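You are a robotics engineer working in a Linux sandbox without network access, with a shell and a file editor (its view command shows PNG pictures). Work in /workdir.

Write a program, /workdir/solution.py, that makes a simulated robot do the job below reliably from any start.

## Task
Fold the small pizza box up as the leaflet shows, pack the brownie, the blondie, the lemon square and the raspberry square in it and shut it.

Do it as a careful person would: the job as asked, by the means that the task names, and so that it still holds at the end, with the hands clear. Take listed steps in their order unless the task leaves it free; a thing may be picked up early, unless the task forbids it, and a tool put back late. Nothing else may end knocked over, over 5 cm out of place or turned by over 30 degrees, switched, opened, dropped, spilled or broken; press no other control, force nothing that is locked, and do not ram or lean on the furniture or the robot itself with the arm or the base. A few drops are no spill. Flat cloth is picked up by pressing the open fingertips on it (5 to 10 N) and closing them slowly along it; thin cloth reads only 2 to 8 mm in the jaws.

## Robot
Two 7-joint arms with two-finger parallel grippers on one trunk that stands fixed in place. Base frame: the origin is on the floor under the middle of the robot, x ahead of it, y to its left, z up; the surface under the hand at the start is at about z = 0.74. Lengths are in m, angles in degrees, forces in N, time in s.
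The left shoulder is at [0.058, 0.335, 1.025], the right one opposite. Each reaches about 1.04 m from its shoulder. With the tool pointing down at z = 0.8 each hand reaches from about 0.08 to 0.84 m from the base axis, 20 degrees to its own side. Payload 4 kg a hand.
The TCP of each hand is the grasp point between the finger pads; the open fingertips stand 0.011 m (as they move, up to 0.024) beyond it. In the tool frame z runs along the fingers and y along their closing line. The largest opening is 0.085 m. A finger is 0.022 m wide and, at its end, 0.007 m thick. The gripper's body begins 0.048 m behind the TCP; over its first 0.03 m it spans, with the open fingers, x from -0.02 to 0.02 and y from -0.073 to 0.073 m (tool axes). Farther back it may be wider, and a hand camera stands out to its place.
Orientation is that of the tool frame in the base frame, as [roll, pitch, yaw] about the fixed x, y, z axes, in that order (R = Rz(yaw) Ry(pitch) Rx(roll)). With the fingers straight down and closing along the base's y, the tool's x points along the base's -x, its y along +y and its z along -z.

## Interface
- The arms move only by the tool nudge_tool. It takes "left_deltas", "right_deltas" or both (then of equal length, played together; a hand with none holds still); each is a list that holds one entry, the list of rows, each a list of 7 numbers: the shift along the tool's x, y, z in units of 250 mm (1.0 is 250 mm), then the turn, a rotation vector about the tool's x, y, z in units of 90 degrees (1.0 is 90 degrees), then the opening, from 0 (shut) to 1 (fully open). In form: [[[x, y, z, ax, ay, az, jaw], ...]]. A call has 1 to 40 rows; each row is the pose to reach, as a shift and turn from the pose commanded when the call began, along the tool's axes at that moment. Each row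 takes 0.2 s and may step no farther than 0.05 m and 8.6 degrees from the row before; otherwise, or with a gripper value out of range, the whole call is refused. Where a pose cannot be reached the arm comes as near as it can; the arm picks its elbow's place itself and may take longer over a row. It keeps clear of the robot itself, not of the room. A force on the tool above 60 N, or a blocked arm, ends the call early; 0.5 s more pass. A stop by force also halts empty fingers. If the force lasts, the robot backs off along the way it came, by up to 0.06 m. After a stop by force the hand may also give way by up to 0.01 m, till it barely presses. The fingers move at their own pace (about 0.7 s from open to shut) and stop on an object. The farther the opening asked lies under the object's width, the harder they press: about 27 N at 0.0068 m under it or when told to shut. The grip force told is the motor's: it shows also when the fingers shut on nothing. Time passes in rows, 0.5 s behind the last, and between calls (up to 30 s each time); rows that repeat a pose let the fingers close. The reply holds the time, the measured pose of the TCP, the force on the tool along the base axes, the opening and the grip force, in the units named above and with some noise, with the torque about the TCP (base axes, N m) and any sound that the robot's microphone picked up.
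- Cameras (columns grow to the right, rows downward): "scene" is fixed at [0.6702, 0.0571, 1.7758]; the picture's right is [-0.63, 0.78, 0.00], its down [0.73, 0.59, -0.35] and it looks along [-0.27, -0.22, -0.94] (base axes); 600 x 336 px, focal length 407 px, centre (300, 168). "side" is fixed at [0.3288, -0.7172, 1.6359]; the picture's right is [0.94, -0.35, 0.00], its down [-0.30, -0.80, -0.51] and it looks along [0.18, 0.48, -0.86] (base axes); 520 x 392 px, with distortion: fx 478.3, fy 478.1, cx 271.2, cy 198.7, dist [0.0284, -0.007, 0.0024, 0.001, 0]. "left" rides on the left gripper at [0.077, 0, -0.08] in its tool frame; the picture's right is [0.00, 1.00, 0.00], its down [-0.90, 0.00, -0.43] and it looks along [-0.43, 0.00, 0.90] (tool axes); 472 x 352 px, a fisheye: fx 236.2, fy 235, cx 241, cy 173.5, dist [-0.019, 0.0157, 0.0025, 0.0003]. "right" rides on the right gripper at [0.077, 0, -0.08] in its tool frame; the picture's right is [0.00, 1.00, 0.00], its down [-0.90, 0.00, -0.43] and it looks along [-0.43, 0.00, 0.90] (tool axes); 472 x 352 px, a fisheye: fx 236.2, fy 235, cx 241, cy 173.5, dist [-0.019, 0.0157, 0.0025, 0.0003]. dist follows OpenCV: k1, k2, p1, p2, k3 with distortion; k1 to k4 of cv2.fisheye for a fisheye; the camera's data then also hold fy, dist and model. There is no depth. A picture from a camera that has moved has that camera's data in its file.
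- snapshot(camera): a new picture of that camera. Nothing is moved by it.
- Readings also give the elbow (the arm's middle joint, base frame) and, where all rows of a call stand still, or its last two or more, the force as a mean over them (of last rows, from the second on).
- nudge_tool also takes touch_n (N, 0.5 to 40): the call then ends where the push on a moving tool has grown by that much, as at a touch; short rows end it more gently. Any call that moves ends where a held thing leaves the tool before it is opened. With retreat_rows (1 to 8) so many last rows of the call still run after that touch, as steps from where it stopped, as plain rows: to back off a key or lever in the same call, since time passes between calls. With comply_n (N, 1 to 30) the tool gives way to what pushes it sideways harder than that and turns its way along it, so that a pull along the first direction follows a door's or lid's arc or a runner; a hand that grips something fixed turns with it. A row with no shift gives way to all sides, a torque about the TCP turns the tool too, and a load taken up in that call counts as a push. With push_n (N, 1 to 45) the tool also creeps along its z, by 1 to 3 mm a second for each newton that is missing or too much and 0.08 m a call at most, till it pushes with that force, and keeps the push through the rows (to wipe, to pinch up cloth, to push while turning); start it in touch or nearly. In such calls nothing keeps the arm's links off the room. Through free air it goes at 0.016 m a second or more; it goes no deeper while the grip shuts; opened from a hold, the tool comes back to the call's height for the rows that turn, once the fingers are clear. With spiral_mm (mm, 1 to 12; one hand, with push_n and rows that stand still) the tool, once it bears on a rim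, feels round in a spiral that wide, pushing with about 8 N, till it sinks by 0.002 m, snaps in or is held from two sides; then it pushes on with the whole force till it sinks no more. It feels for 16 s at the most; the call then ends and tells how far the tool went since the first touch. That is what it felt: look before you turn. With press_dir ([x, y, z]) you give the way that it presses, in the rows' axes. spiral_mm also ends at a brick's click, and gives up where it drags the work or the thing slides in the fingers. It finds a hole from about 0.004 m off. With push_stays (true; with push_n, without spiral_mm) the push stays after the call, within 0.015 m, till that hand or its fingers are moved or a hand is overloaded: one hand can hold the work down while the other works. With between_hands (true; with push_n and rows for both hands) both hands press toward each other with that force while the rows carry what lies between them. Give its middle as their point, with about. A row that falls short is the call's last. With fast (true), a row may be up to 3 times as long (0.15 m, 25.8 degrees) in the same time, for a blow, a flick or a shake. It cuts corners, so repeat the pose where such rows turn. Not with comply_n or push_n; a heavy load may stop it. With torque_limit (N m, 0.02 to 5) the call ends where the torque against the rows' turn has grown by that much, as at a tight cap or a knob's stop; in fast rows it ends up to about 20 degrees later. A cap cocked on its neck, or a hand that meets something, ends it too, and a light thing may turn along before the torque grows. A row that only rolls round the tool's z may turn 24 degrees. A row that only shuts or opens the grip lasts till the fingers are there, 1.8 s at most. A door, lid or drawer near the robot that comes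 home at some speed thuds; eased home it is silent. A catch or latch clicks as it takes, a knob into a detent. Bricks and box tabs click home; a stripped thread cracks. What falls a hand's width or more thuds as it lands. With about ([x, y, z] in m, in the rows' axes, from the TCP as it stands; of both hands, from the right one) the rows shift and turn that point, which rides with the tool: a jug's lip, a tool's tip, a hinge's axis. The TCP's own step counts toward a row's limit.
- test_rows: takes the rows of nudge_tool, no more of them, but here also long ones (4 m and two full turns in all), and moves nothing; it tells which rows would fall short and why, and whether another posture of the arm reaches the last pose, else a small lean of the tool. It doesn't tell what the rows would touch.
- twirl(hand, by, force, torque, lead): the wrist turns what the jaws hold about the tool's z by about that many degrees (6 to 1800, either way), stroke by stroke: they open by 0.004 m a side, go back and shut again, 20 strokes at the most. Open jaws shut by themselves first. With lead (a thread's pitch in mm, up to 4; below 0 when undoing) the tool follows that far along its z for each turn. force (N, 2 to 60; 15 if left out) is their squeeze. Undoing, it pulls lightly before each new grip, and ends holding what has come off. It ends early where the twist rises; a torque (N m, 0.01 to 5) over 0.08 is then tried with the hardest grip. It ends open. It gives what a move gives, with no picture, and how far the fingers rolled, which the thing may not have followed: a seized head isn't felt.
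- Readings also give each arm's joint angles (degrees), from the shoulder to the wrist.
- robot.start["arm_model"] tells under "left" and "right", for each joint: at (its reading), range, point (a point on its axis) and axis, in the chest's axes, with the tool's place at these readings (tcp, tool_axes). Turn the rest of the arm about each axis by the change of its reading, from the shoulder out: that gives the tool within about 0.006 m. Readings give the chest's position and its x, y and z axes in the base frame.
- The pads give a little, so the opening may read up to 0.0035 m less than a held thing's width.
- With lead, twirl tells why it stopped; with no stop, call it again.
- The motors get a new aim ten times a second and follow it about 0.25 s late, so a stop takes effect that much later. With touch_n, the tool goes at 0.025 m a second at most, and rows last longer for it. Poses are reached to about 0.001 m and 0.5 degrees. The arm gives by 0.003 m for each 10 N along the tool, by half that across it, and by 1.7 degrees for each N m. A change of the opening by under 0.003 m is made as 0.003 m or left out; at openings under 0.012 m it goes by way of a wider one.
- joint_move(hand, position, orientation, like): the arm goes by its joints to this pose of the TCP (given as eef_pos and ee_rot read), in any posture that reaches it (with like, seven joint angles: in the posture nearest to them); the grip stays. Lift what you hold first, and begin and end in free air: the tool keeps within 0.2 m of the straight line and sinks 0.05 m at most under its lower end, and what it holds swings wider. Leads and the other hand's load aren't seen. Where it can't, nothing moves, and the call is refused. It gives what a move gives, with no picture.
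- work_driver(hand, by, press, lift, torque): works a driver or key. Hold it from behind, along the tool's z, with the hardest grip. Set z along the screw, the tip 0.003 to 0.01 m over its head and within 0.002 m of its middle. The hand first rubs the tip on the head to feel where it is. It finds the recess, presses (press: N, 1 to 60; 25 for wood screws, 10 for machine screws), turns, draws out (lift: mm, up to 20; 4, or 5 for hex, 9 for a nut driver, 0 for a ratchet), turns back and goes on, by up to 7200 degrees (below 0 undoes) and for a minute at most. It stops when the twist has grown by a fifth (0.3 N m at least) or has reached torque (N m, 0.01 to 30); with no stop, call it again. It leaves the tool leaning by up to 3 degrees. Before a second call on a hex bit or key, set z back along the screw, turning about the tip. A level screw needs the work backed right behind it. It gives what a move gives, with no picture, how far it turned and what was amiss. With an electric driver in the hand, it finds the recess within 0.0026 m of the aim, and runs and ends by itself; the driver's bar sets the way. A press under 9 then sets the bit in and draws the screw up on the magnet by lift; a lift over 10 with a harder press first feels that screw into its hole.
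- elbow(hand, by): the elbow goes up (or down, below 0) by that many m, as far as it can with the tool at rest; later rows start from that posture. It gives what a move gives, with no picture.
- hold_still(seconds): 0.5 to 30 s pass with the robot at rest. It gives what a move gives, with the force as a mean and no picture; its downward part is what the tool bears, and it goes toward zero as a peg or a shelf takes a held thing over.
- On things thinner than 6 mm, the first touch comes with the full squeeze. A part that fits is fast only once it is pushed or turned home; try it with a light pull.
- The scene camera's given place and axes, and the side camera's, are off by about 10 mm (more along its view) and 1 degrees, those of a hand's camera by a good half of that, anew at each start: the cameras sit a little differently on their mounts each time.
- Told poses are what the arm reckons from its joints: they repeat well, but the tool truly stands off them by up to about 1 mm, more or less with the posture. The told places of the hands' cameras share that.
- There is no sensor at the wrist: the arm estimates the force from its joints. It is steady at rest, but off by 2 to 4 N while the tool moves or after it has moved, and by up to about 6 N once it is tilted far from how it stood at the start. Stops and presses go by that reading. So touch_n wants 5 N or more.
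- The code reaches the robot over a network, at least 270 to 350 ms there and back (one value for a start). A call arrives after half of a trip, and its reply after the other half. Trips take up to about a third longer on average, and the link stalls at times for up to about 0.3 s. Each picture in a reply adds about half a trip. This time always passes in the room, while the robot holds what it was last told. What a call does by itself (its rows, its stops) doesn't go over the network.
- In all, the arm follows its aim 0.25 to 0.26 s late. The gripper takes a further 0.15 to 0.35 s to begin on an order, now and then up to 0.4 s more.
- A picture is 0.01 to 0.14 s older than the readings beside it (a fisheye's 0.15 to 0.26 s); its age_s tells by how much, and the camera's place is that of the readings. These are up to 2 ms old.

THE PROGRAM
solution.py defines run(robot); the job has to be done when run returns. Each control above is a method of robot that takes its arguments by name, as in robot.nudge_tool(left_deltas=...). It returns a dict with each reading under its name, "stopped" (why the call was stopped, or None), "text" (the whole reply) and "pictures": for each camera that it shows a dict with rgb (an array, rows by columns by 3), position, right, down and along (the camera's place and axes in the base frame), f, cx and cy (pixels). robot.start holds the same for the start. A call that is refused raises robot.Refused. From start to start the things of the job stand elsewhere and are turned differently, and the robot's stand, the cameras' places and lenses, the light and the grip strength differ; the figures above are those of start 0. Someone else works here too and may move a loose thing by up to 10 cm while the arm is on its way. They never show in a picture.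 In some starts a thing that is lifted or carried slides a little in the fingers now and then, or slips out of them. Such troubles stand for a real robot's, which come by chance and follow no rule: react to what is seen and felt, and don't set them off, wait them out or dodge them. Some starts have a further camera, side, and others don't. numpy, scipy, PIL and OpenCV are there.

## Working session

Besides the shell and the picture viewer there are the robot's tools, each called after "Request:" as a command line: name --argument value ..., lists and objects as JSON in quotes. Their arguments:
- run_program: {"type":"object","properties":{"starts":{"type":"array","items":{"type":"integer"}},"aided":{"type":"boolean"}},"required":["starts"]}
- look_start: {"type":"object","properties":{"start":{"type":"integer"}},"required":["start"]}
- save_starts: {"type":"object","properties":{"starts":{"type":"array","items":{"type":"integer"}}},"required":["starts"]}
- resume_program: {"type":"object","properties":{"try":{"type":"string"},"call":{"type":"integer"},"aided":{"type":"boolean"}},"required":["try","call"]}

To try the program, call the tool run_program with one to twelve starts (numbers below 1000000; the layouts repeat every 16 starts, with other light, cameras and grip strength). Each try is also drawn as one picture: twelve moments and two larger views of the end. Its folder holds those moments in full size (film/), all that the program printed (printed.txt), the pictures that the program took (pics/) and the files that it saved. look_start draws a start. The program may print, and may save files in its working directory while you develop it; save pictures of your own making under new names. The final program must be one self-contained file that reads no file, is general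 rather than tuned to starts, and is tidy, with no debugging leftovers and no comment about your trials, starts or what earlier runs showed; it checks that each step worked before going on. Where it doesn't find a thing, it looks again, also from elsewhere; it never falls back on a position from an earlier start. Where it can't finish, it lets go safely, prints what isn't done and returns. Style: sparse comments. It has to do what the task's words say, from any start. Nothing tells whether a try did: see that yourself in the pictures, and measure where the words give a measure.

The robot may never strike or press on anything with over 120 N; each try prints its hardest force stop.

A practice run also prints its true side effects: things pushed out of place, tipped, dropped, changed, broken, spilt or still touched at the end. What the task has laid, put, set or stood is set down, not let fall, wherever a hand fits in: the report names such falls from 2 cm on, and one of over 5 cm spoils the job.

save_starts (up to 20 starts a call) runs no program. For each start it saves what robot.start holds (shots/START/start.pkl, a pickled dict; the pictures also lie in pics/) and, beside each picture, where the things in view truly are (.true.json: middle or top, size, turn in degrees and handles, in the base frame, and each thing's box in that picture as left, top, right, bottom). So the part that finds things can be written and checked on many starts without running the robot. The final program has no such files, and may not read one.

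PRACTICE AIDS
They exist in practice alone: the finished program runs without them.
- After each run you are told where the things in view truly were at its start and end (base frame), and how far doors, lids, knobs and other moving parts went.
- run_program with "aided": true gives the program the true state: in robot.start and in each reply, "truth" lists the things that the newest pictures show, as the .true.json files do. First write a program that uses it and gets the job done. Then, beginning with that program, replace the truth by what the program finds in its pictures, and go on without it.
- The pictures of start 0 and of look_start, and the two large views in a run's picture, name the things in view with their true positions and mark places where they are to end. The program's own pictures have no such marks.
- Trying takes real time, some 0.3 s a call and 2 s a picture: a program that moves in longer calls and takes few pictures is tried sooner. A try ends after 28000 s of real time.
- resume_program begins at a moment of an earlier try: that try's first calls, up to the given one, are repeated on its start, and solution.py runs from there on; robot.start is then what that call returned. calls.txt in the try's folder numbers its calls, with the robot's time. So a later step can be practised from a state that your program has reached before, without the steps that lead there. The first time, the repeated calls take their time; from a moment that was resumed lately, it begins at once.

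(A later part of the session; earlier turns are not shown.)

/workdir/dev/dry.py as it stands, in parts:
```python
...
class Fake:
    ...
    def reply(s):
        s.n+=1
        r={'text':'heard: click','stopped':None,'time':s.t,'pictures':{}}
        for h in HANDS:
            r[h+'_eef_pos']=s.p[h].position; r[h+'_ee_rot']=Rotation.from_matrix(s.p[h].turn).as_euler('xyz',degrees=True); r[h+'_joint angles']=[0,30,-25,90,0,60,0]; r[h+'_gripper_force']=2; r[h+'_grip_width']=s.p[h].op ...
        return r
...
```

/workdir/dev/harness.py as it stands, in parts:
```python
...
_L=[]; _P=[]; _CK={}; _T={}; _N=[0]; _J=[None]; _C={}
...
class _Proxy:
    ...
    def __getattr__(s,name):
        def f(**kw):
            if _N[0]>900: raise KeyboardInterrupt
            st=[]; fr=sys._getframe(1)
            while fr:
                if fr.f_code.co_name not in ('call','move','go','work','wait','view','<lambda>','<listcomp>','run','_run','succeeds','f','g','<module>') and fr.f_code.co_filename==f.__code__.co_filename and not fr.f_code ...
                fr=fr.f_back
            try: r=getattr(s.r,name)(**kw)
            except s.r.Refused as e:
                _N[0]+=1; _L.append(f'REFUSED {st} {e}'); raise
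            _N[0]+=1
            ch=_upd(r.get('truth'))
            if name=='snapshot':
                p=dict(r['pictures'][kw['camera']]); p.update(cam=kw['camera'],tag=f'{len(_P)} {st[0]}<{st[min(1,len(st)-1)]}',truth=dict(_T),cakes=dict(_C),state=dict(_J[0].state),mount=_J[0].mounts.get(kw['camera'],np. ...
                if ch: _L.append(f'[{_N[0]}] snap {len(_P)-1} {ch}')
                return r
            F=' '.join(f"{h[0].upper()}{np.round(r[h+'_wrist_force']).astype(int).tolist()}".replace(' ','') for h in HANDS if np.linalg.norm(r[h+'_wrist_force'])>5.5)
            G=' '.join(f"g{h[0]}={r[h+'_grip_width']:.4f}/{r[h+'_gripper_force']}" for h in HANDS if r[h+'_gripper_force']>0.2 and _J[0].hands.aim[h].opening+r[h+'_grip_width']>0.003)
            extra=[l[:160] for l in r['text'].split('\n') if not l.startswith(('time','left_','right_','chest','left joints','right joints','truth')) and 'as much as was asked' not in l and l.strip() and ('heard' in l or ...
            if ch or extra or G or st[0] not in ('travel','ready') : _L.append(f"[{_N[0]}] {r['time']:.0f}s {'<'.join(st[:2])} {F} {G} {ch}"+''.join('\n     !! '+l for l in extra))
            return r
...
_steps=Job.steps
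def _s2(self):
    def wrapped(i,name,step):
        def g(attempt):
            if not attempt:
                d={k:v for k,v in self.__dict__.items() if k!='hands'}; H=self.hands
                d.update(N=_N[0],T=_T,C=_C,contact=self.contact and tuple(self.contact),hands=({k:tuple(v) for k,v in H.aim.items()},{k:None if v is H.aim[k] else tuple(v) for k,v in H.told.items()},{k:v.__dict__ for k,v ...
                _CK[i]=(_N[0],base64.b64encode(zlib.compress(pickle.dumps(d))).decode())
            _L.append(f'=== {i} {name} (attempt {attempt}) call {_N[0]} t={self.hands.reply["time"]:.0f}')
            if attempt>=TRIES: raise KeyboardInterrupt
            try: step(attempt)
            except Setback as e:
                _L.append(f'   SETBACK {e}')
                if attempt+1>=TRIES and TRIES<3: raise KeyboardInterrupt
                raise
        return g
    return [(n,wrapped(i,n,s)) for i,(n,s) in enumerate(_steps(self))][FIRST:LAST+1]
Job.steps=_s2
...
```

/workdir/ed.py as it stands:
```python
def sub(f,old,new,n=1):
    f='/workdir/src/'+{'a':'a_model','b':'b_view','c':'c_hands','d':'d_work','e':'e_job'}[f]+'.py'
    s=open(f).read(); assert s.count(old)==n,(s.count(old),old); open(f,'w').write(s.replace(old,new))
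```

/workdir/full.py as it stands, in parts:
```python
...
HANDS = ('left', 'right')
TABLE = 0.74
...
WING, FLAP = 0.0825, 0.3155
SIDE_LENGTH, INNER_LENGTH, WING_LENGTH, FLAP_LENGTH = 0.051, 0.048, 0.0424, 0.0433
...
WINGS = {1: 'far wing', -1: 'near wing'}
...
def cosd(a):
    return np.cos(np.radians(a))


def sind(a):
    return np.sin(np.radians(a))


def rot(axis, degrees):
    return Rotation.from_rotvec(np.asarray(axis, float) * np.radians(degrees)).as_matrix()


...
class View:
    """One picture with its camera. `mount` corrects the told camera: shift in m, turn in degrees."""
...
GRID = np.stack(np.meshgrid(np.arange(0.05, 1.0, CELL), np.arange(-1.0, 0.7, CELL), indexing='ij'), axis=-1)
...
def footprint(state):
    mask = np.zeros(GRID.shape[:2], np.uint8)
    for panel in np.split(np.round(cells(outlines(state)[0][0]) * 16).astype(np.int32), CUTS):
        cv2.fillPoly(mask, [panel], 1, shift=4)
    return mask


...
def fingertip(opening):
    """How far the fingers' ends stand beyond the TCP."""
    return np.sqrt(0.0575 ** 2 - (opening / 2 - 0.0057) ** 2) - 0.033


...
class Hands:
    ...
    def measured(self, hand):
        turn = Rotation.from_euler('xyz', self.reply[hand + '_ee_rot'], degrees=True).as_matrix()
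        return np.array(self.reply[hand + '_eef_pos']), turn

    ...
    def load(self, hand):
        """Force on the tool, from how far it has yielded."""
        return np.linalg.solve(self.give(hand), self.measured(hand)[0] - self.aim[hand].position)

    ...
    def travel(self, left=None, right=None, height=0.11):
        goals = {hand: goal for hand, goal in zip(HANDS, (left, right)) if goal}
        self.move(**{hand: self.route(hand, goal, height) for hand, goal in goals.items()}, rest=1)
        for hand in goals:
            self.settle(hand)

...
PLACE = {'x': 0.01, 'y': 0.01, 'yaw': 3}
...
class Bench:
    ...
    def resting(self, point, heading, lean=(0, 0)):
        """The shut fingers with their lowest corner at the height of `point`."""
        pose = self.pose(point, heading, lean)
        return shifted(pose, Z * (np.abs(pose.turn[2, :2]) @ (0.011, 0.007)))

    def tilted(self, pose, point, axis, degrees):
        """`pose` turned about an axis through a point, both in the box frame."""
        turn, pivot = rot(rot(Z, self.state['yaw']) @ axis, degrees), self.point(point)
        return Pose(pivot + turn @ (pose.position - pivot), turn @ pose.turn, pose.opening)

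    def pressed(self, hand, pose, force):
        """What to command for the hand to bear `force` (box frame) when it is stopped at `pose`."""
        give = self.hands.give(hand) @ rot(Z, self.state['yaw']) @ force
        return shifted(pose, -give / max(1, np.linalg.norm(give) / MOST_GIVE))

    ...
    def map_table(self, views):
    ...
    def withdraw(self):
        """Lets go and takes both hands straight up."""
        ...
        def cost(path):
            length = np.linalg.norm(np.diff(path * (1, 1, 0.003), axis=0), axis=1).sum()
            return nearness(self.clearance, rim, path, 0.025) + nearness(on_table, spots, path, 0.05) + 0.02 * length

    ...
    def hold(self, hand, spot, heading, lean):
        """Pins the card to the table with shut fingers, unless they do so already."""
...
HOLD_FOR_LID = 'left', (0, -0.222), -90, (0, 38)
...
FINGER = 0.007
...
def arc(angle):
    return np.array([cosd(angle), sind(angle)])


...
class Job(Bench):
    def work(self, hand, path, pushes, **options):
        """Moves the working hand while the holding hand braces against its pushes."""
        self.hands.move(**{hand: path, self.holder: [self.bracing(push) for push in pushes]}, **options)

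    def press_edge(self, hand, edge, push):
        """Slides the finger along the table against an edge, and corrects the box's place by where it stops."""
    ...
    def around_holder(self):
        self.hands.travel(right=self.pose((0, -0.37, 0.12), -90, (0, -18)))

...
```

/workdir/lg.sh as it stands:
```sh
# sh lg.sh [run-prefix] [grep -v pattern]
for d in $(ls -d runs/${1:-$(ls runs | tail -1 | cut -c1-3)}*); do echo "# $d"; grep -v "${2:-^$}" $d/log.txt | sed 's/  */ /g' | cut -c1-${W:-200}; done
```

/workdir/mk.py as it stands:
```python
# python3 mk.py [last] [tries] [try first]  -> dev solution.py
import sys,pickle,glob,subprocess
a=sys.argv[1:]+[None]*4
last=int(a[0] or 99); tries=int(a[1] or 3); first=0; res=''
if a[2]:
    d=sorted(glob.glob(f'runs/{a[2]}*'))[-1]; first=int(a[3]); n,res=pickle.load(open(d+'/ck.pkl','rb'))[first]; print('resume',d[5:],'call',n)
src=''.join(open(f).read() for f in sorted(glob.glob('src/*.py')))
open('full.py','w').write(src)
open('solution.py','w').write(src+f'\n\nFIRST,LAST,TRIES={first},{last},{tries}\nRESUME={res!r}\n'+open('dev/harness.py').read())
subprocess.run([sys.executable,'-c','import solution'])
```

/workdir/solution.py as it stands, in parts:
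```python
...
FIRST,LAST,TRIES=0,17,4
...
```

```bash
cd /workdir; for s in 1 3 15 5; do echo "## $s"; awk '/^=== 9 /{p=1} /^=== 11 /{p=0} p' runs/053_start$s/log.txt | sed 's/  */ /g' | cut -c1-190 | head -48; done
```

```text
## 1
=== 9 far wing (attempt 0) call 187 t=521
[188] 527s travel<park gl=0.0000/28.5 
 fit p54 err 1.5 0.5 -0.2 sh1.00 fbe=82/89
[192] 537s hold<wing L[-2,5,32] x=0.498
 fit p56 err 0.0 0.9 -0.2 sh1.00 fbe=82/89
[196] 542s press_edge<fold L[-2,5,32] 
[197] 545s press_edge<fold L[-11,3,31] R[13,3,10] 
[198] 546s press_edge<fold L[-11,4,31] R[18,3,5] 
[199] 549s fold<wing L[-10,3,31] R[20,-2,3] fw=22
[200] 552s fold<wing L[-1,4,30] R[6,1,11] fw=80
 fit p58 err 1.1 0.6 -0.5 sh0.95 fbe=82/89
 MEASURE far wing 81 true 80
[203] 556s fold<wing L[-2,4,31] fw=169
[204] 566s fold<wing L[-2,4,31] 
[205] 569s fold<wing L[-2,4,31] fw=102
 fit p60 err 1.1 0.5 -0.5 sh1.00 fbe=81/89
 MEASURE far wing 102 true 102
=== 10 near wing (attempt 0) call 208 t=572
 fit p62 err 1.3 0.5 -0.5 sh0.96 fbe=81/89
[212] 579s press_edge<fold L[-1,4,31] 
[213] 581s press_edge<fold L[8,3,28] R[-18,1,5] 
[214] 582s press_edge<fold L[8,3,26] R[-22,-1,4] 
[215] 585s fold<wing L[7,3,27] 
 SETBACK the finger slipped off the near wing
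[216] 587s withdraw<regroup 
[223] 606s travel<park gr=0.0000/31.1 
 fit p64 err 1.5 0.1 -0.2 sh1.00 fbe=83/89
 MEASURE near wing -0 true 0
 fit p64 err 1.5 0.1 -0.2 sh1.00 
=== 10 near wing (attempt 1) call 223 t=606
 fit p66 err 1.3 -0.0 -0.3 sh1.00 
[228] 618s hold<wing L[-1,2,31] 
 fit p68 err 0.9 1.6 -0.2 sh0.97 
[232] 624s press_edge<fold L[-1,2,31] 
[233] 626s press_edge<fold L[10,0,26] R[-18,0,6] 
[234] 628s press_edge<fold L[10,1,26] R[-22,-2,4] 
[235] 630s fold<wing L[9,1,27] x=0.500
 SETBACK the finger slipped off the near wing
[236] 632s withdraw<regroup 
[243] 650s travel<park gr=0.0000/32.2 
 fit p70 err 1.2 0.2 0.1 sh1.00 
 MEASURE near wing 0 true 1
 fit p70 err 1.2 0.2 0.1 sh1.00 
=== 10 near wing (attempt 2) call 243 t=650
 fit p72 err 1.0 0.6 -0.0 sh1.00 
[248] 662s hold<wing L[-1,3,29] 
 fit p74 err 0.8 0.9 0.1 sh0.92 
[252] 668s press_edge<fold L[-1,2,29] 
## 3
=== 9 far wing (attempt 0) call 173 t=474
[174] 480s travel<park gl=0.0000/22.7 
 fit p46 err -0.0 0.2 0.1 sh1.00 
[178] 489s hold<wing L[-2,4,30] 
 fit p48 err -0.5 0.3 0.2 sh0.93 
[182] 495s press_edge<fold L[-2,4,31] 
[183] 497s press_edge<fold L[-12,0,29] R[15,0,8] 
[184] 498s press_edge<fold L[-12,-1,28] R[19,0,5] 
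[185] 501s fold<wing L[-11,0,30] R[22,-2,2] fw=23
[186] 504s fold<wing L[-2,2,30] R[6,2,14] fw=82
 fit p50 err -0.2 -0.3 0.0 sh0.81 
 MEASURE far wing 83 true 83
[189] 508s fold<wing L[-2,2,30] fw=170
[190] 518s fold<wing L[-2,2,30] 
[191] 521s fold<wing L[-2,3,30] fw=102
 fit p52 err 0.6 0.2 -0.1 sh1.00 
 MEASURE far wing 103 true 102
=== 10 near wing (attempt 0) call 194 t=524
 fit p54 err -0.1 -0.0 -0.0 sh0.93 
[198] 531s press_edge<fold L[-2,2,30] 
[199] 533s press_edge<fold L[7,0,26] R[-17,-1,2] 
[200] 534s press_edge<fold L[8,0,25] R[-20,-2,0] 
[201] 537s fold<wing L[8,0,26] 
 SETBACK the finger slipped off the near wing
[202] 539s withdraw<regroup 
[209] 557s travel<park gr=0.0000/25.2 
 fit p56 err 2.1 0.2 0.2 sh1.00 
 MEASURE near wing 2 true 0
 fit p56 err 2.1 0.2 0.2 sh1.00 
=== 10 near wing (attempt 1) call 209 t=557
 fit p58 err 0.9 -0.4 0.3 sh1.00 
[214] 568s hold<wing L[1,1,30] 
 fit p60 err 0.4 0.2 0.4 sh0.98 
[218] 574s press_edge<fold L[1,1,30] 
[219] 576s press_edge<fold L[11,1,26] R[-18,-2,7] 
[220] 577s press_edge<fold L[11,1,26] R[-21,-2,1] 
[221] 580s fold<wing L[11,-1,25] R[-18,-4,0] x=0.444 yaw=0 nw=24
[222] 582s fold<wing L[2,0,30] nw=6
 fit p62 err 0.6 0.5 -0.4 sh0.96 
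 MEASURE near wing 8 true 6
 SETBACK the near wing fell back
[225] 585s withdraw<regroup 
[232] 603s travel<park gr=0.0000/18.5 
 fit p64 err 1.7 0.3 -0.5 sh1.00 
 MEASURE near wing 10 true 6
 fit p64 err 1.7 0.3 -0.6 sh1.00 
=== 10 near wing (attempt 2) call 232 t=603
 fit p66 err 0.3 0.1 -0.4 sh1.00 fbe=83/89
## 15
=== 9 far wing (attempt 0) call 189 t=504
[190] 510s travel<park gl=0.0000/19.7 
 fit p54 err -0.1 -1.8 -0.2 sh1.00 fbe=82/88
[194] 520s hold<wing L[0,8,34] 
 fit p56 err -0.2 -2.2 -0.2 sh0.97 fbe=82/88
[198] 525s press_edge<fold L[-1,8,35] 
[199] 528s press_edge<fold L[-10,4,33] R[16,-1,10] 
[200] 529s press_edge<fold L[-10,4,33] R[20,-2,7] 
[201] 531s fold<wing L[-8,5,33] R[24,-3,2] fw=23
[202] 534s fold<wing L[0,5,33] R[8,2,12] fw=79
 fit p58 err -1.7 -2.1 -0.2 sh0.97 fbe=82/88
 MEASURE far wing 78 true 80
[205] 538s fold<wing L[0,6,33] R[6,-1,5] fw=169
[206] 548s fold<wing L[0,6,33] R[6,-1,4] 
[207] 552s fold<wing L[0,6,34] fw=102
 fit p60 err 0.2 -1.7 -0.4 sh1.00 fbe=82/88
 MEASURE far wing 101 true 102
=== 10 near wing (attempt 0) call 210 t=554
 fit p62 err 0.2 -2.2 -0.4 sh0.93 fbe=82/88
[214] 561s press_edge<fold L[0,6,33] 
[215] 563s press_edge<fold L[8,6,30] R[-13,-1,8] 
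[216] 564s press_edge<fold L[8,6,30] R[-19,-2,6] 
[217] 567s fold<wing nw=3
 !! stopped in row 8 (left hand): the arm was blocked; the commanded pose is now the measured one
 SETBACK the arm was stopped
[218] 570s withdraw<regroup 
[225] 588s travel<park gr=0.0000/21.4 
 fit p64 err 1.9 -0.4 -0.1 sh1.00 fbe=82/88
 MEASURE near wing 2 true 3
 fit p64 err 1.9 -0.4 -0.1 sh1.00 fbe=82/88
=== 10 near wing (attempt 1) call 225 t=588
 fit p66 err -0.2 -2.0 -0.1 sh1.00 fbe=82/88
[230] 600s hold<wing L[1,6,34] 
 fit p68 err 0.2 -2.0 -0.2 sh0.90 fbe=82/88
[234] 605s press_edge<fold L[1,6,34] 
[235] 607s press_edge<fold L[11,5,28] R[-15,-2,6] 
[236] 609s press_edge<fold x=0.450
 !! stopped in row 1 (left hand): the arm was blocked; the commanded pose is now the measured one
 SETBACK the arm was stopped
[237] 611s withdraw<regroup 
[244] 629s travel<park gr=0.0000/21.4 
 fit p70 err 1.5 0.1 0.2 sh1.00 fbe=82/88
 MEASURE near wing 4 true 3
 fit p70 err 1.5 0.1 0.2 sh1.00 fbe=82/88
=== 10 near wing (attempt 2) call 244 t=629
 fit p72 err -0.5 -1.8 0.2 sh1.00 fbe=82/88
[249] 640s hold<wing L[-1,4,32] 
 fit p74 err 0.3 -2.2 0.1 sh0.91 fbe=82/88
## 5
=== 9 far wing (attempt 0) call 192 t=501
[193] 506s travel<park gl=0.0000/22.4 
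 fit p58 err 2.3 3.1 -0.1 sh1.00 fbe=83/90
[197] 515s hold<wing L[-3,4,32] 
 fit p60 err 0.9 3.9 0.2 sh0.95 fbe=83/90
[201] 521s press_edge<fold L[-2,4,32] 
[202] 523s press_edge<fold L[-11,2,31] R[14,0,12] 
[203] 524s press_edge<fold L[-11,2,30] R[20,0,6] 
[204] 527s fold<wing L[-10,2,30] R[23,-3,5] fw=24
[205] 530s fold<wing L[-1,3,31] R[6,0,12] fw=81
 fit p62 err 2.8 3.8 -0.3 sh0.99 fbe=83/90
 MEASURE far wing 83 true 81
[208] 533s fold<wing L[-1,3,31] fw=167
[209] 543s fold<wing L[-2,3,31] fw=169
[210] 547s fold<wing L[-2,3,31] fw=101
 fit p64 err 2.0 3.1 -0.1 sh1.00 fbe=84/90
 MEASURE far wing 101 true 101
=== 10 near wing (attempt 0) call 213 t=549
 fit p66 err 1.2 3.5 -0.0 sh0.88 fbe=84/90
[217] 555s press_edge<fold L[-2,3,31] 
[218] 558s press_edge<fold L[8,2,26] R[-17,0,7] 
[219] 558s press_edge<fold L[8,2,25] R[-20,-1,6] 
[220] 561s fold<wing 
 !! stopped in row 8 (left hand): the arm was blocked; the commanded pose is now the measured one
 SETBACK the arm was stopped
[221] 564s withdraw<regroup yaw=-2
[228] 582s travel<park gr=0.0000/16.7 
 fit p68 err 2.2 0.8 -0.7 sh1.00 fbe=84/90
 MEASURE near wing 2 true 0
 fit p68 err 2.2 0.8 -0.8 sh1.00 fbe=83/90
=== 10 near wing (attempt 1) call 228 t=582
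 fit p70 err 2.6 2.6 -0.7 sh0.99 fbe=83/90
[233] 593s hold<wing L[-2,4,31] 
 fit p72 err 0.6 3.5 -0.8 sh0.89 fbe=83/90 nw=-5/0
[237] 599s press_edge<fold L[-2,5,31] 
[238] 601s press_edge<fold L[7,3,26] R[-15,1,6] 
[239] 602s press_edge<fold L[10,1,25] R[-20,-2,6] x=0.437
[240] 605s fold<wing nw=7
 !! stopped in row 8 (left hand): the arm was blocked; the commanded pose is now the measured one
 SETBACK the arm was stopped
[241] 607s withdraw<regroup 
[248] 625s travel<park gr=0.0000/24.7 
 fit p74 err 2.1 1.1 -0.4 sh1.00 fbe=82/90
 MEASURE near wing 3 true 7
 fit p74 err 2.1 1.0 -0.4 sh1.00 fbe=82/90
=== 10 near wing (attempt 2) call 248 t=625
 fit p76 err 2.2 2.8 -0.2 sh1.00 fbe=82/90
[253] 636s hold<wing L[-2,4,30] 
```

```bash
cd /workdir; head -30 runs/053_start13/log.txt | cut -c1-200
```

```text
=== 0 find the box (attempt 0) call 0 t=0
[1] 3s travel<ready   x=0.499 y=-0.220 yaw=33
[13] 43s travel<survey   
     !! left hand out of reach, approached as far as the arm can: row 3 (row 3: joint 6 at its end (1 is at the shoulder); short by 0.01 m and 0.0 degrees)
[15] 47s travel<survey   
     !! left hand out of reach, approached as far as the arm can: row 13 (row 13: joint 4 at its end (1 is at the shoulder); short by 0.009 m and 4.0 degrees)
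=== 1 slide it into place (attempt 0) call 18 t=51
[19] 58s travel<park  gl=0.0000/27.2 gr=0.0000/20.5 
   fit p9 err -1.0 -0.1 -0.0 sh1.00 
[23] 71s slide L[-2,-4,10] R[-2,-2,8]  x=0.632 y=-0.012 yaw=16
     !! right hand out of reach, approached as far as the arm can: row 30 (row 30: joint 4 at its end (1 is at the shoulder); short by 0.01 m and 0.0 degrees)
[24] 77s slide   x=0.609 y=0.065 yaw=5 brow=[0.57, 0.314, 0.762]/108.0 blon=[0.549, 0.397, 0.762]/101.0 lemo=[0.474, 0.289, 0.762]/103.0 rasp=[0.452, 0.372, 0.762]/110.0
   refit FAILED
   fit p11 err 96.0 110.0 -5.0 sh0.03 
   SETBACK the box is not where it was
[27] 80s withdraw<regroup   
[30] 91s travel<regroup   
     !! right hand out of reach, approached as far as the arm can: row 12 (row 12: joint 6 at its end (1 is at the shoulder); short by 0.008 m and 1.0 degrees)
[34] 98s travel<park  gr=0.0000/26.2 
   fit p13 err -0.8 1.1 0.2 sh0.95 
=== 1 slide it into place (attempt 1) call 34 t=98
   fit p15 err -1.6 0.0 0.3 sh0.98 
[39] 112s slide   x=0.699 y=0.164 yaw=3 brow=[0.569, 0.383, 0.762]/121.0 blon=[0.529, 0.458, 0.762]/114.0 lemo=[0.482, 0.336, 0.762]/117.0 rasp=[0.441, 0.411, 0.762]/124.0
   fit p17 err -1.6 0.6 -0.2 sh0.99 
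   fit p19 err -1.7 -0.6 -0.2 sh1.00 
[46] 130s slide   x=0.706 y=0.177 yaw=0 brow=[0.568, 0.389, 0.762]/123.0 blon=[0.526, 0.463, 0.762]/116.0
   fit p21 err -0.8 -0.2 0.2 sh1.00 
=== 2 near side (attempt 0) call 48 t=130
[50] 139s travel<hold   
     !! right hand out of reach, approached as far as the arm can: row 12 (row 12: joint 4 at its end (1 is at the shoulder); short by 0.021 m and 1.0 degrees)
```

```bash
cd /workdir; cat > dev/mapt.py <<'E'
import sys,pickle,glob
sys.path.insert(0,'/workdir')
exec(''.join(open(f).read() for f in sorted(glob.glob('/workdir/src/*.py'))))
start=pickle.load(open('/workdir/shots/0/start.pkl','rb'))
class R:
    start=start
out=[]
for d in sys.argv[1:]:
    P=pickle.load(open(f'/workdir/runs/{d}/pics.pkl','rb'))
    m={p['cam']:p['mount'] for p in P[8:10]}
    V=[View(p,p['cam'],m[p['cam']]) for p in P[:8]]
    J=Job(R); J.state=P[8]['state']; J.map_table(V)
    print(d,J.goal,{k:round(float(v),3) for k,v in J.state.items()})
    img=np.zeros(GRID.shape[:2]+(3,),np.uint8)
    img[J.table>0]=(90,90,90); img[J.clearance==0]=(0,0,255)
    img[...,1]|=(footprint(dict(zip(PLACE,J.goal)))*100).astype(np.uint8)
    img[...,0]|=(footprint(J.state)*160).astype(np.uint8)
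    out.append(img[::-1,::-1])
while len(out)%4: out.append(out[0]*0)
cv2.imwrite('/workdir/pics/a.png',np.vstack([np.hstack(out[i:i+4]) for i in range(0,len(out),4)]))
E
python3 dev/mapt.py $(ls runs | grep 053)
```

```text
053_start1 [ 0.505 -0.14   0.   ] {'x': 0.499, 'y': -0.172, 'yaw': 22.754}
053_start11 [ 0.405 -0.195  0.   ] {'x': 0.457, 'y': -0.214, 'yaw': 0.948}
053_start12 [ 0.45  -0.165  0.   ] {'x': 0.376, 'y': -0.078, 'yaw': -0.763}
053_start13 [0.705 0.175 0.   ] {'x': 0.498, 'y': -0.218, 'yaw': 33.134}
053_start14 [ 0.45  -0.165  0.   ] {'x': 0.483, 'y': -0.113, 'yaw': -45.104}
053_start15 [ 0.45  -0.165  0.   ] {'x': 0.385, 'y': -0.079, 'yaw': 31.649}
053_start2 [ 0.37 -0.22  0.  ] {'x': 0.41, 'y': -0.267, 'yaw': -14.214}
053_start3 [ 0.45  -0.165  0.   ] {'x': 0.418, 'y': -0.218, 'yaw': 12.951}
053_start5 [ 0.445 -0.205  0.   ] {'x': 0.379, 'y': -0.203, 'yaw': -19.299}
053_start7 [ 0.455 -0.16   0.   ] {'x': 0.44, 'y': -0.03, 'yaw': -0.332}
053_start8 [ 0.45  -0.165  0.   ] {'x': 0.535, 'y': -0.175, 'yaw': -38.582}
053_start9 [ 0.45  -0.165  0.   ] {'x': 0.44, 'y': -0.091, 'yaw': -18.817}
```

View /workdir/pics/a.png

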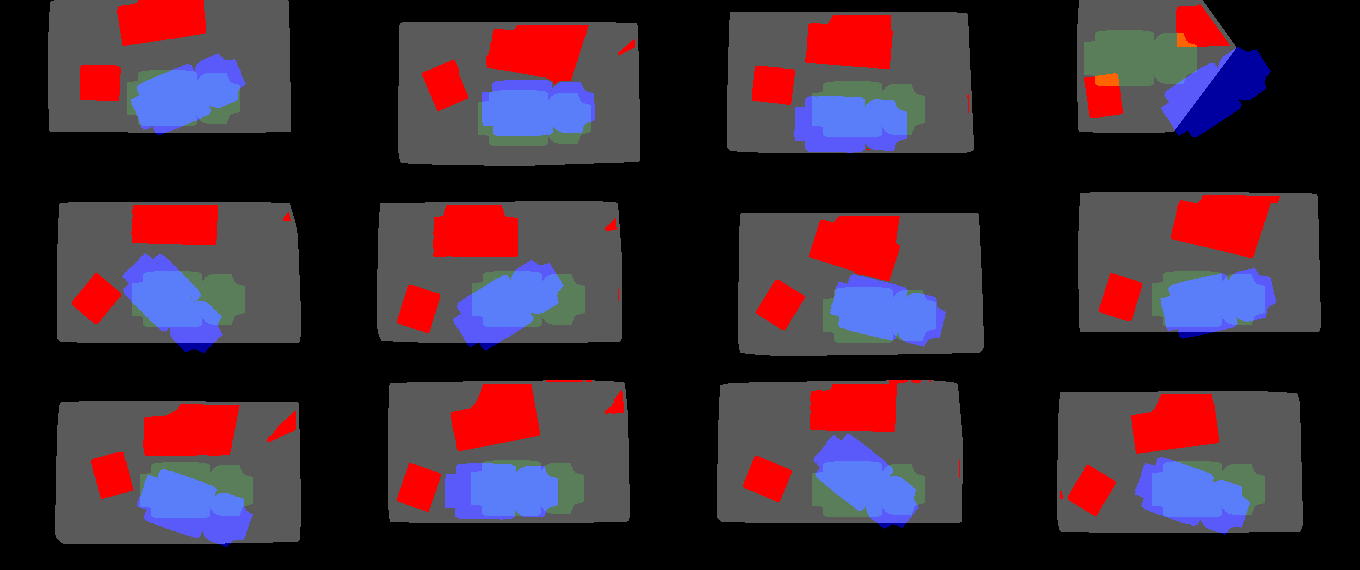

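```bash
cd /workdir; python3 - <<'E'
from ed import sub
sub('d',"""        _, labels, sizes, _ = cv2.connectedComponentsWithStats(bare)
        bare = (labels == 1 + sizes[1:, cv2.CC_STAT_AREA].argmax()).astype(np.uint8)
""","""        blank = cv2.dilate(footprint(self.state), small)
        _, labels, sizes, _ = cv2.connectedComponentsWithStats(bare | cv2.dilate(blank, small))
        bare &= labels == 1 + sizes[1:, cv2.CC_STAT_AREA].argmax()
""")
sub('d',"cv2.morphologyEx(bare | cv2.dilate(footprint(self.state), small), cv2.MORPH_CLOSE, small)","cv2.morphologyEx(bare | blank, cv2.MORPH_CLOSE, small)")
sub('d',"""        self.goal = np.r_[GRID.reshape(-1, 2)[cost.argmin()], 0]""","""        cost[GRID[..., 1] > -0.05] = np.inf
        self.goal = np.r_[GRID.reshape(-1, 2)[cost.argmin()], 0]""")
E
python3 dev/mapt.py $(ls runs | grep 053) 051_start10 051_start4 051_start6 051_start18; cat hull.py | head -30
```

```text
053_start1 [ 0.495 -0.14   0.   ] {'x': 0.499, 'y': -0.172, 'yaw': 22.754}
053_start11 [ 0.42  -0.185  0.   ] {'x': 0.457, 'y': -0.214, 'yaw': 0.948}
053_start12 [ 0.45  -0.165  0.   ] {'x': 0.376, 'y': -0.078, 'yaw': -0.763}
053_start13 [ 0.495 -0.125  0.   ] {'x': 0.498, 'y': -0.218, 'yaw': 33.134}
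053_start14 [ 0.45  -0.165  0.   ] {'x': 0.483, 'y': -0.113, 'yaw': -45.104}
053_start15 [ 0.45  -0.165  0.   ] {'x': 0.385, 'y': -0.079, 'yaw': 31.649}
053_start2 [ 0.37 -0.22  0.  ] {'x': 0.41, 'y': -0.267, 'yaw': -14.214}
053_start3 [ 0.45  -0.165  0.   ] {'x': 0.418, 'y': -0.218, 'yaw': 12.951}
053_start5 [ 0.445 -0.205  0.   ] {'x': 0.379, 'y': -0.203, 'yaw': -19.299}
053_start7 [ 0.455 -0.16   0.   ] {'x': 0.44, 'y': -0.03, 'yaw': -0.332}
053_start8 [ 0.45  -0.165  0.   ] {'x': 0.535, 'y': -0.175, 'yaw': -38.582}
053_start9 [ 0.45  -0.165  0.   ] {'x': 0.44, 'y': -0.091, 'yaw': -18.817}
051_start10 [ 0.495 -0.125  0.   ] {'x': 0.548, 'y': -0.141, 'yaw': 12.957}
051_start4 [ 0.45 -0.19  0.  ] {'x': 0.513, 'y': -0.195, 'yaw': -22.193}
051_start6 [ 0.45  -0.165  0.   ] {'x': 0.525, 'y': -0.149, 'yaw': -8.358}
051_start18 [ 0.37 -0.22  0.  ] {'x': 0.41, 'y': -0.264, 'yaw': -14.082}
import numpy as np
def hand_boxes(w):
    r=0.011+np.sqrt(0.0575**2-(w/2-0.0057)**2)-0.044
    bx=[]
    for s in (-1,1):
        y=lambda a,b:sorted((s*a,s*b))
        bx+=[((-.011,.011),y(w/2,w/2+.007),(r-.0375,r)),((-.0075,.0075),y(w/2+.007,w/2+.0135),(r-.0375,r-.006)),
             ((-.0135,.0135),y(w/2+.001,w/2+.02),(r-.056,r-.0375)),((-.02,.02),y(0.0,max(w/2+.03,0.05)),(-.085,r-.056))]
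    bx+=[((-.0375,.0375),(-.045,.045),(-.145,-.065)),((-.047,.047),(-.047,.047),(-.36,-.145)),((.04,.088),(-.046,.046),(-.2,-.14)),((.064,.106),(-.016,.016),(-.118,-.074)),((-.062,-.03),(-.022,.022),(-.135,-.085))]
    return bx
```

View /workdir/pics/a.png

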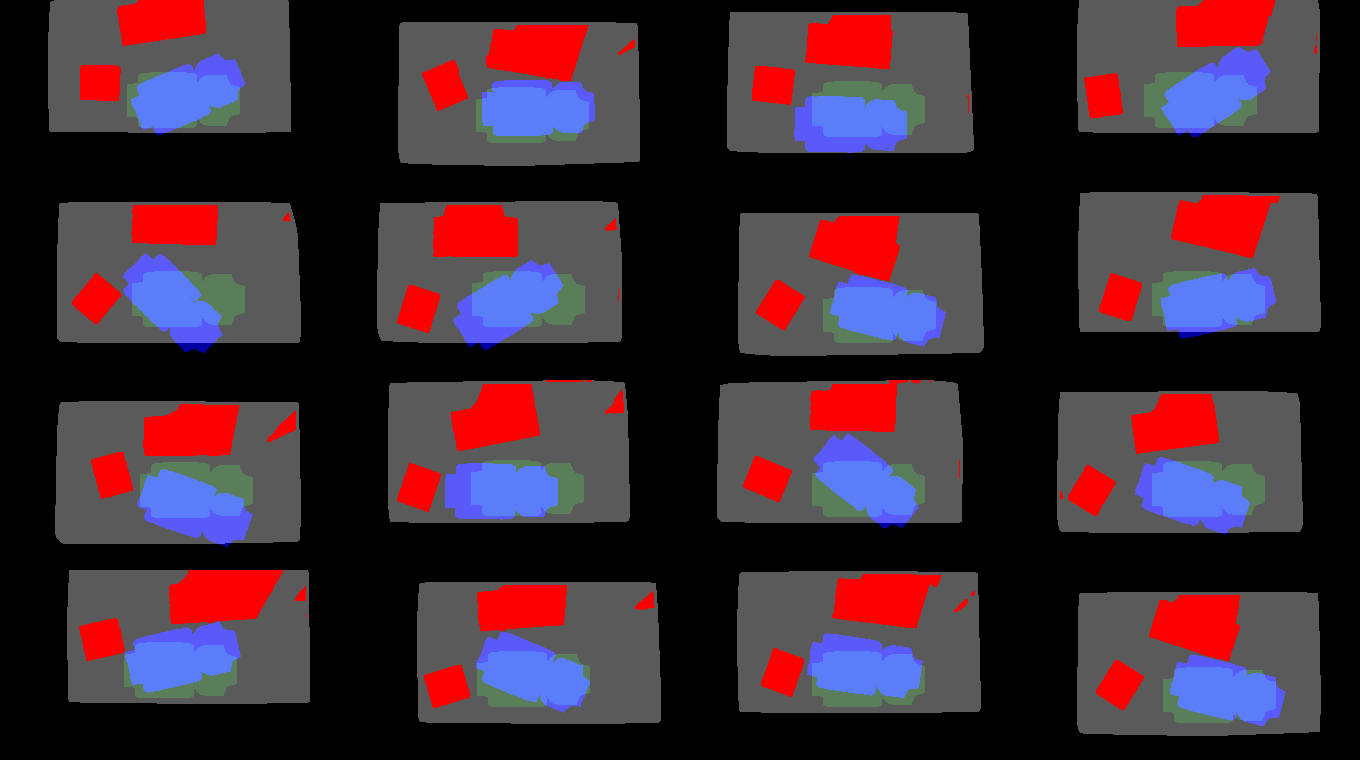

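```bash
cd /workdir; python3 - <<'E'
from ed import sub
sub('e','''        """Raises a panel by friction on its edge, then bends it on to `over` and waits for the crease to set."""
        hands, out = self.hands, np.r_[out, 0.0]

        def at(r, z):
            return self.resting(np.r_[crease, z] + out * (r + FINGER), heading, lean)
''','''        """Raises a panel by friction on its edge, then bends it on to `over` and waits for the crease to set.

        The finger meets the edge upright, with its whole width, and leans away from the other hand only later.
        """
        hands, out = self.hands, np.r_[out, 0.0]

        def at(r, z, leaning=0):
            return self.resting(np.r_[crease, z] + out * (r + FINGER), heading, np.multiply(lean, leaning))
''')
sub('e',"""            pose = self.tilted(at(r, z), np.r_[crease, z] + out * r, np.cross(Z, out), ramp)""",
"""            pose = at(r, z, np.interp(angle, (45, 90), (0, 1)))
            pose = self.tilted(pose, np.r_[crease, z] + out * r, np.cross(Z, out), ramp)""")
sub('e',"[at(length * 0.45, 0.07)], step=0.015)","[at(length * 0.45, 0.07, 1)], step=0.015)")
sub('e',"168, 24 + 2 * attempt)","168, 20 + 2 * attempt)")
sub('d',"MOST_GIVE = 0.034","MOST_GIVE = 0.031")
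E
python3 - <<'E'
import re
s=open('/workdir/mk.py').read()
if 'STEPS' not in s:
    s=s.replace("import sys,pickle,glob,subprocess","import sys,pickle,glob,subprocess,os")
    s=s.replace("RESUME={res!r}\\n'","RESUME={res!r}\\nSTEPS=[{os.environ.get(\"STEPS\",\"\")}]\\n'")
    s=s.replace("open('dev/harness.py').read())","open('dev/harness.py').read()+(open(os.environ['EXTRA']).read() if 'EXTRA' in os.environ else ''))")
    open('/workdir/mk.py','w').write(s)
h=open('/workdir/dev/harness.py').read()
h=h.replace("    return [(n,wrapped(i,n,s)) for i,(n,s) in enumerate(_steps(self))][FIRST:LAST+1]","    a=[(n,wrapped(i,n,s)) for i,(n,s) in enumerate(_steps(self))]\n    return [a[i] for i in STEPS] if STEPS else a[FIRST:LAST+1]")
h=h.replace("""            extra=[l[:160]""","""            if st[0] in ('press_edge','fold','hold') and 'x' in _T:
                for h in HANDS:
                    p=np.array(r[h+'_eef_pos']); R_=Rotation.from_euler('xyz',r[h+'_ee_rot'],degrees=True).as_matrix()
                    c=np.array([p+R_@(a,b,fingertip(0)) for a in (-.011,.011) for b in (-.007,.007)])
                    if h==_J[0].holder: G+=f" hz={(c[:,2].min()-TABLE)*1000:.1f}"
                    elif c[:,2].min()<TABLE+.06:
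                        q=(c.mean(0)-(_T['x'],_T['y'],0))@rot(Z,_T['yaw']); G+=f" tip={q[0]*1000:.1f},{q[1]*1000:.1f},{(c[:,2].min()-TABLE)*1000:.1f}"
            extra=[l[:160]""")
open('/workdir/dev/harness.py','w').write(h)
E
cat mk.py | tail -3; python3 dev/dry.py .45 -.17 .45 -.17 0 g | grep -i "wing\|total"; STEPS=0,1,9,10,11 python3 mk.py 17 4
```

```text
open('full.py','w').write(src)
open('solution.py','w').write(src+f'\n\nFIRST,LAST,TRIES={first},{last},{tries}\nRESUME={res!r}\nSTEPS=[{os.environ.get("STEPS","")}]\n'+open('dev/harness.py').read()+(open(os.environ['EXTRA']).read() if 'EXTRA' in os.environ else ''))
subprocess.run([sys.executable,'-c','import solution'])
total 733.0000000000165 216
far wing gap fold<wing 0.0 
far wing gap fold<wing 0.0 
near wing close right fold<wing -0.032 [ 0.323 -0.398  0.771]
near wing close right fold<wing -0.023 [ 0.329 -0.398  0.784]
near wing gap fold<wing 0.0 
near wing gap fold<wing 0.0 
```

```bash
cd /workdir; cat > dev/x1.py <<'E'

def _trial(self, s, lean, ramp_max, grip, down, heading=-90, y=-0.226):
    hands, out, crease, length = self.hands, np.array([s,0,0.]), (s*WING, y), WING_LENGTH
    def at(r, z):
        return self.resting(np.r_[crease, z] + out * (r + FINGER), heading, lean)
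    def rising(angle):
        force = grip * (out * cosd(angle) + Z * sind(angle))
        r, z = arc(angle) * length
        pose = self.tilted(at(r, z), np.r_[crease, z] + out * r, np.cross(Z, out), np.interp(angle,(0,12),(0,ramp_max)))
        return self.pressed('right', pose, force), -force
    _L.append(f'--- s={s} lean={lean} ramp={ramp_max} grip={grip} down={down}')
    hands.travel(right=at(length+.006, 0.025), height=.06 if _T.get('last')==s else .13); _T['last']=s
    self.press_edge('right', at(length, 0), out * grip)
    if down: self.work('right',[self.pressed('right', at(length,0), out*grip+Z*down)],[-out*grip],step=.004)
    def fold():
        self.work('right', *zip(*map(rising, (4,8,12))), step=0.004)
        _L.append(f"      nw={_T.get(WINGS[s],0):.1f} j={hands.reply['right_joint angles']} hold={np.linalg.norm(hands.measured('left')[0]-hands.aim['left'].position)*1000:.0f} x={_T['x']:.3f}")
        self.work('right', [at(length+.006, 0.012)], [0*Z], step=0.01)
    fold()
def _exp(self, attempt):
    self.hold(*HOLD_FOR_LID)
    self.around_holder()
    for v in [(1,(0,-21),13,24,0),(1,(0,0),13,20,0),(-1,(0,-21),13,24,0),(-1,(0,-21),0,24,0),(-1,(0,0),0,20,0),(-1,(0,-21),0,24,10),(-1,(0,-21),0,16,0),(-1,(0,-35),0,20,0),(-1,(0,-21),13,24,0)]:
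        if v[0]!=_T.get('last',v[0]): self.around_holder()
        try: _trial(self,*v)
        except Setback as e:
            _L.append(f'SETBACK {e}'); self.withdraw(); self.hold(*HOLD_FOR_LID); self.around_holder()
_s3=Job.steps
Job.steps=lambda self:_s3(self)+[('exp',partial(_exp,self))]
E
STEPS=0,1 EXTRA=dev/x1.py python3 mk.py 17 4
```

```text
(no output)
```

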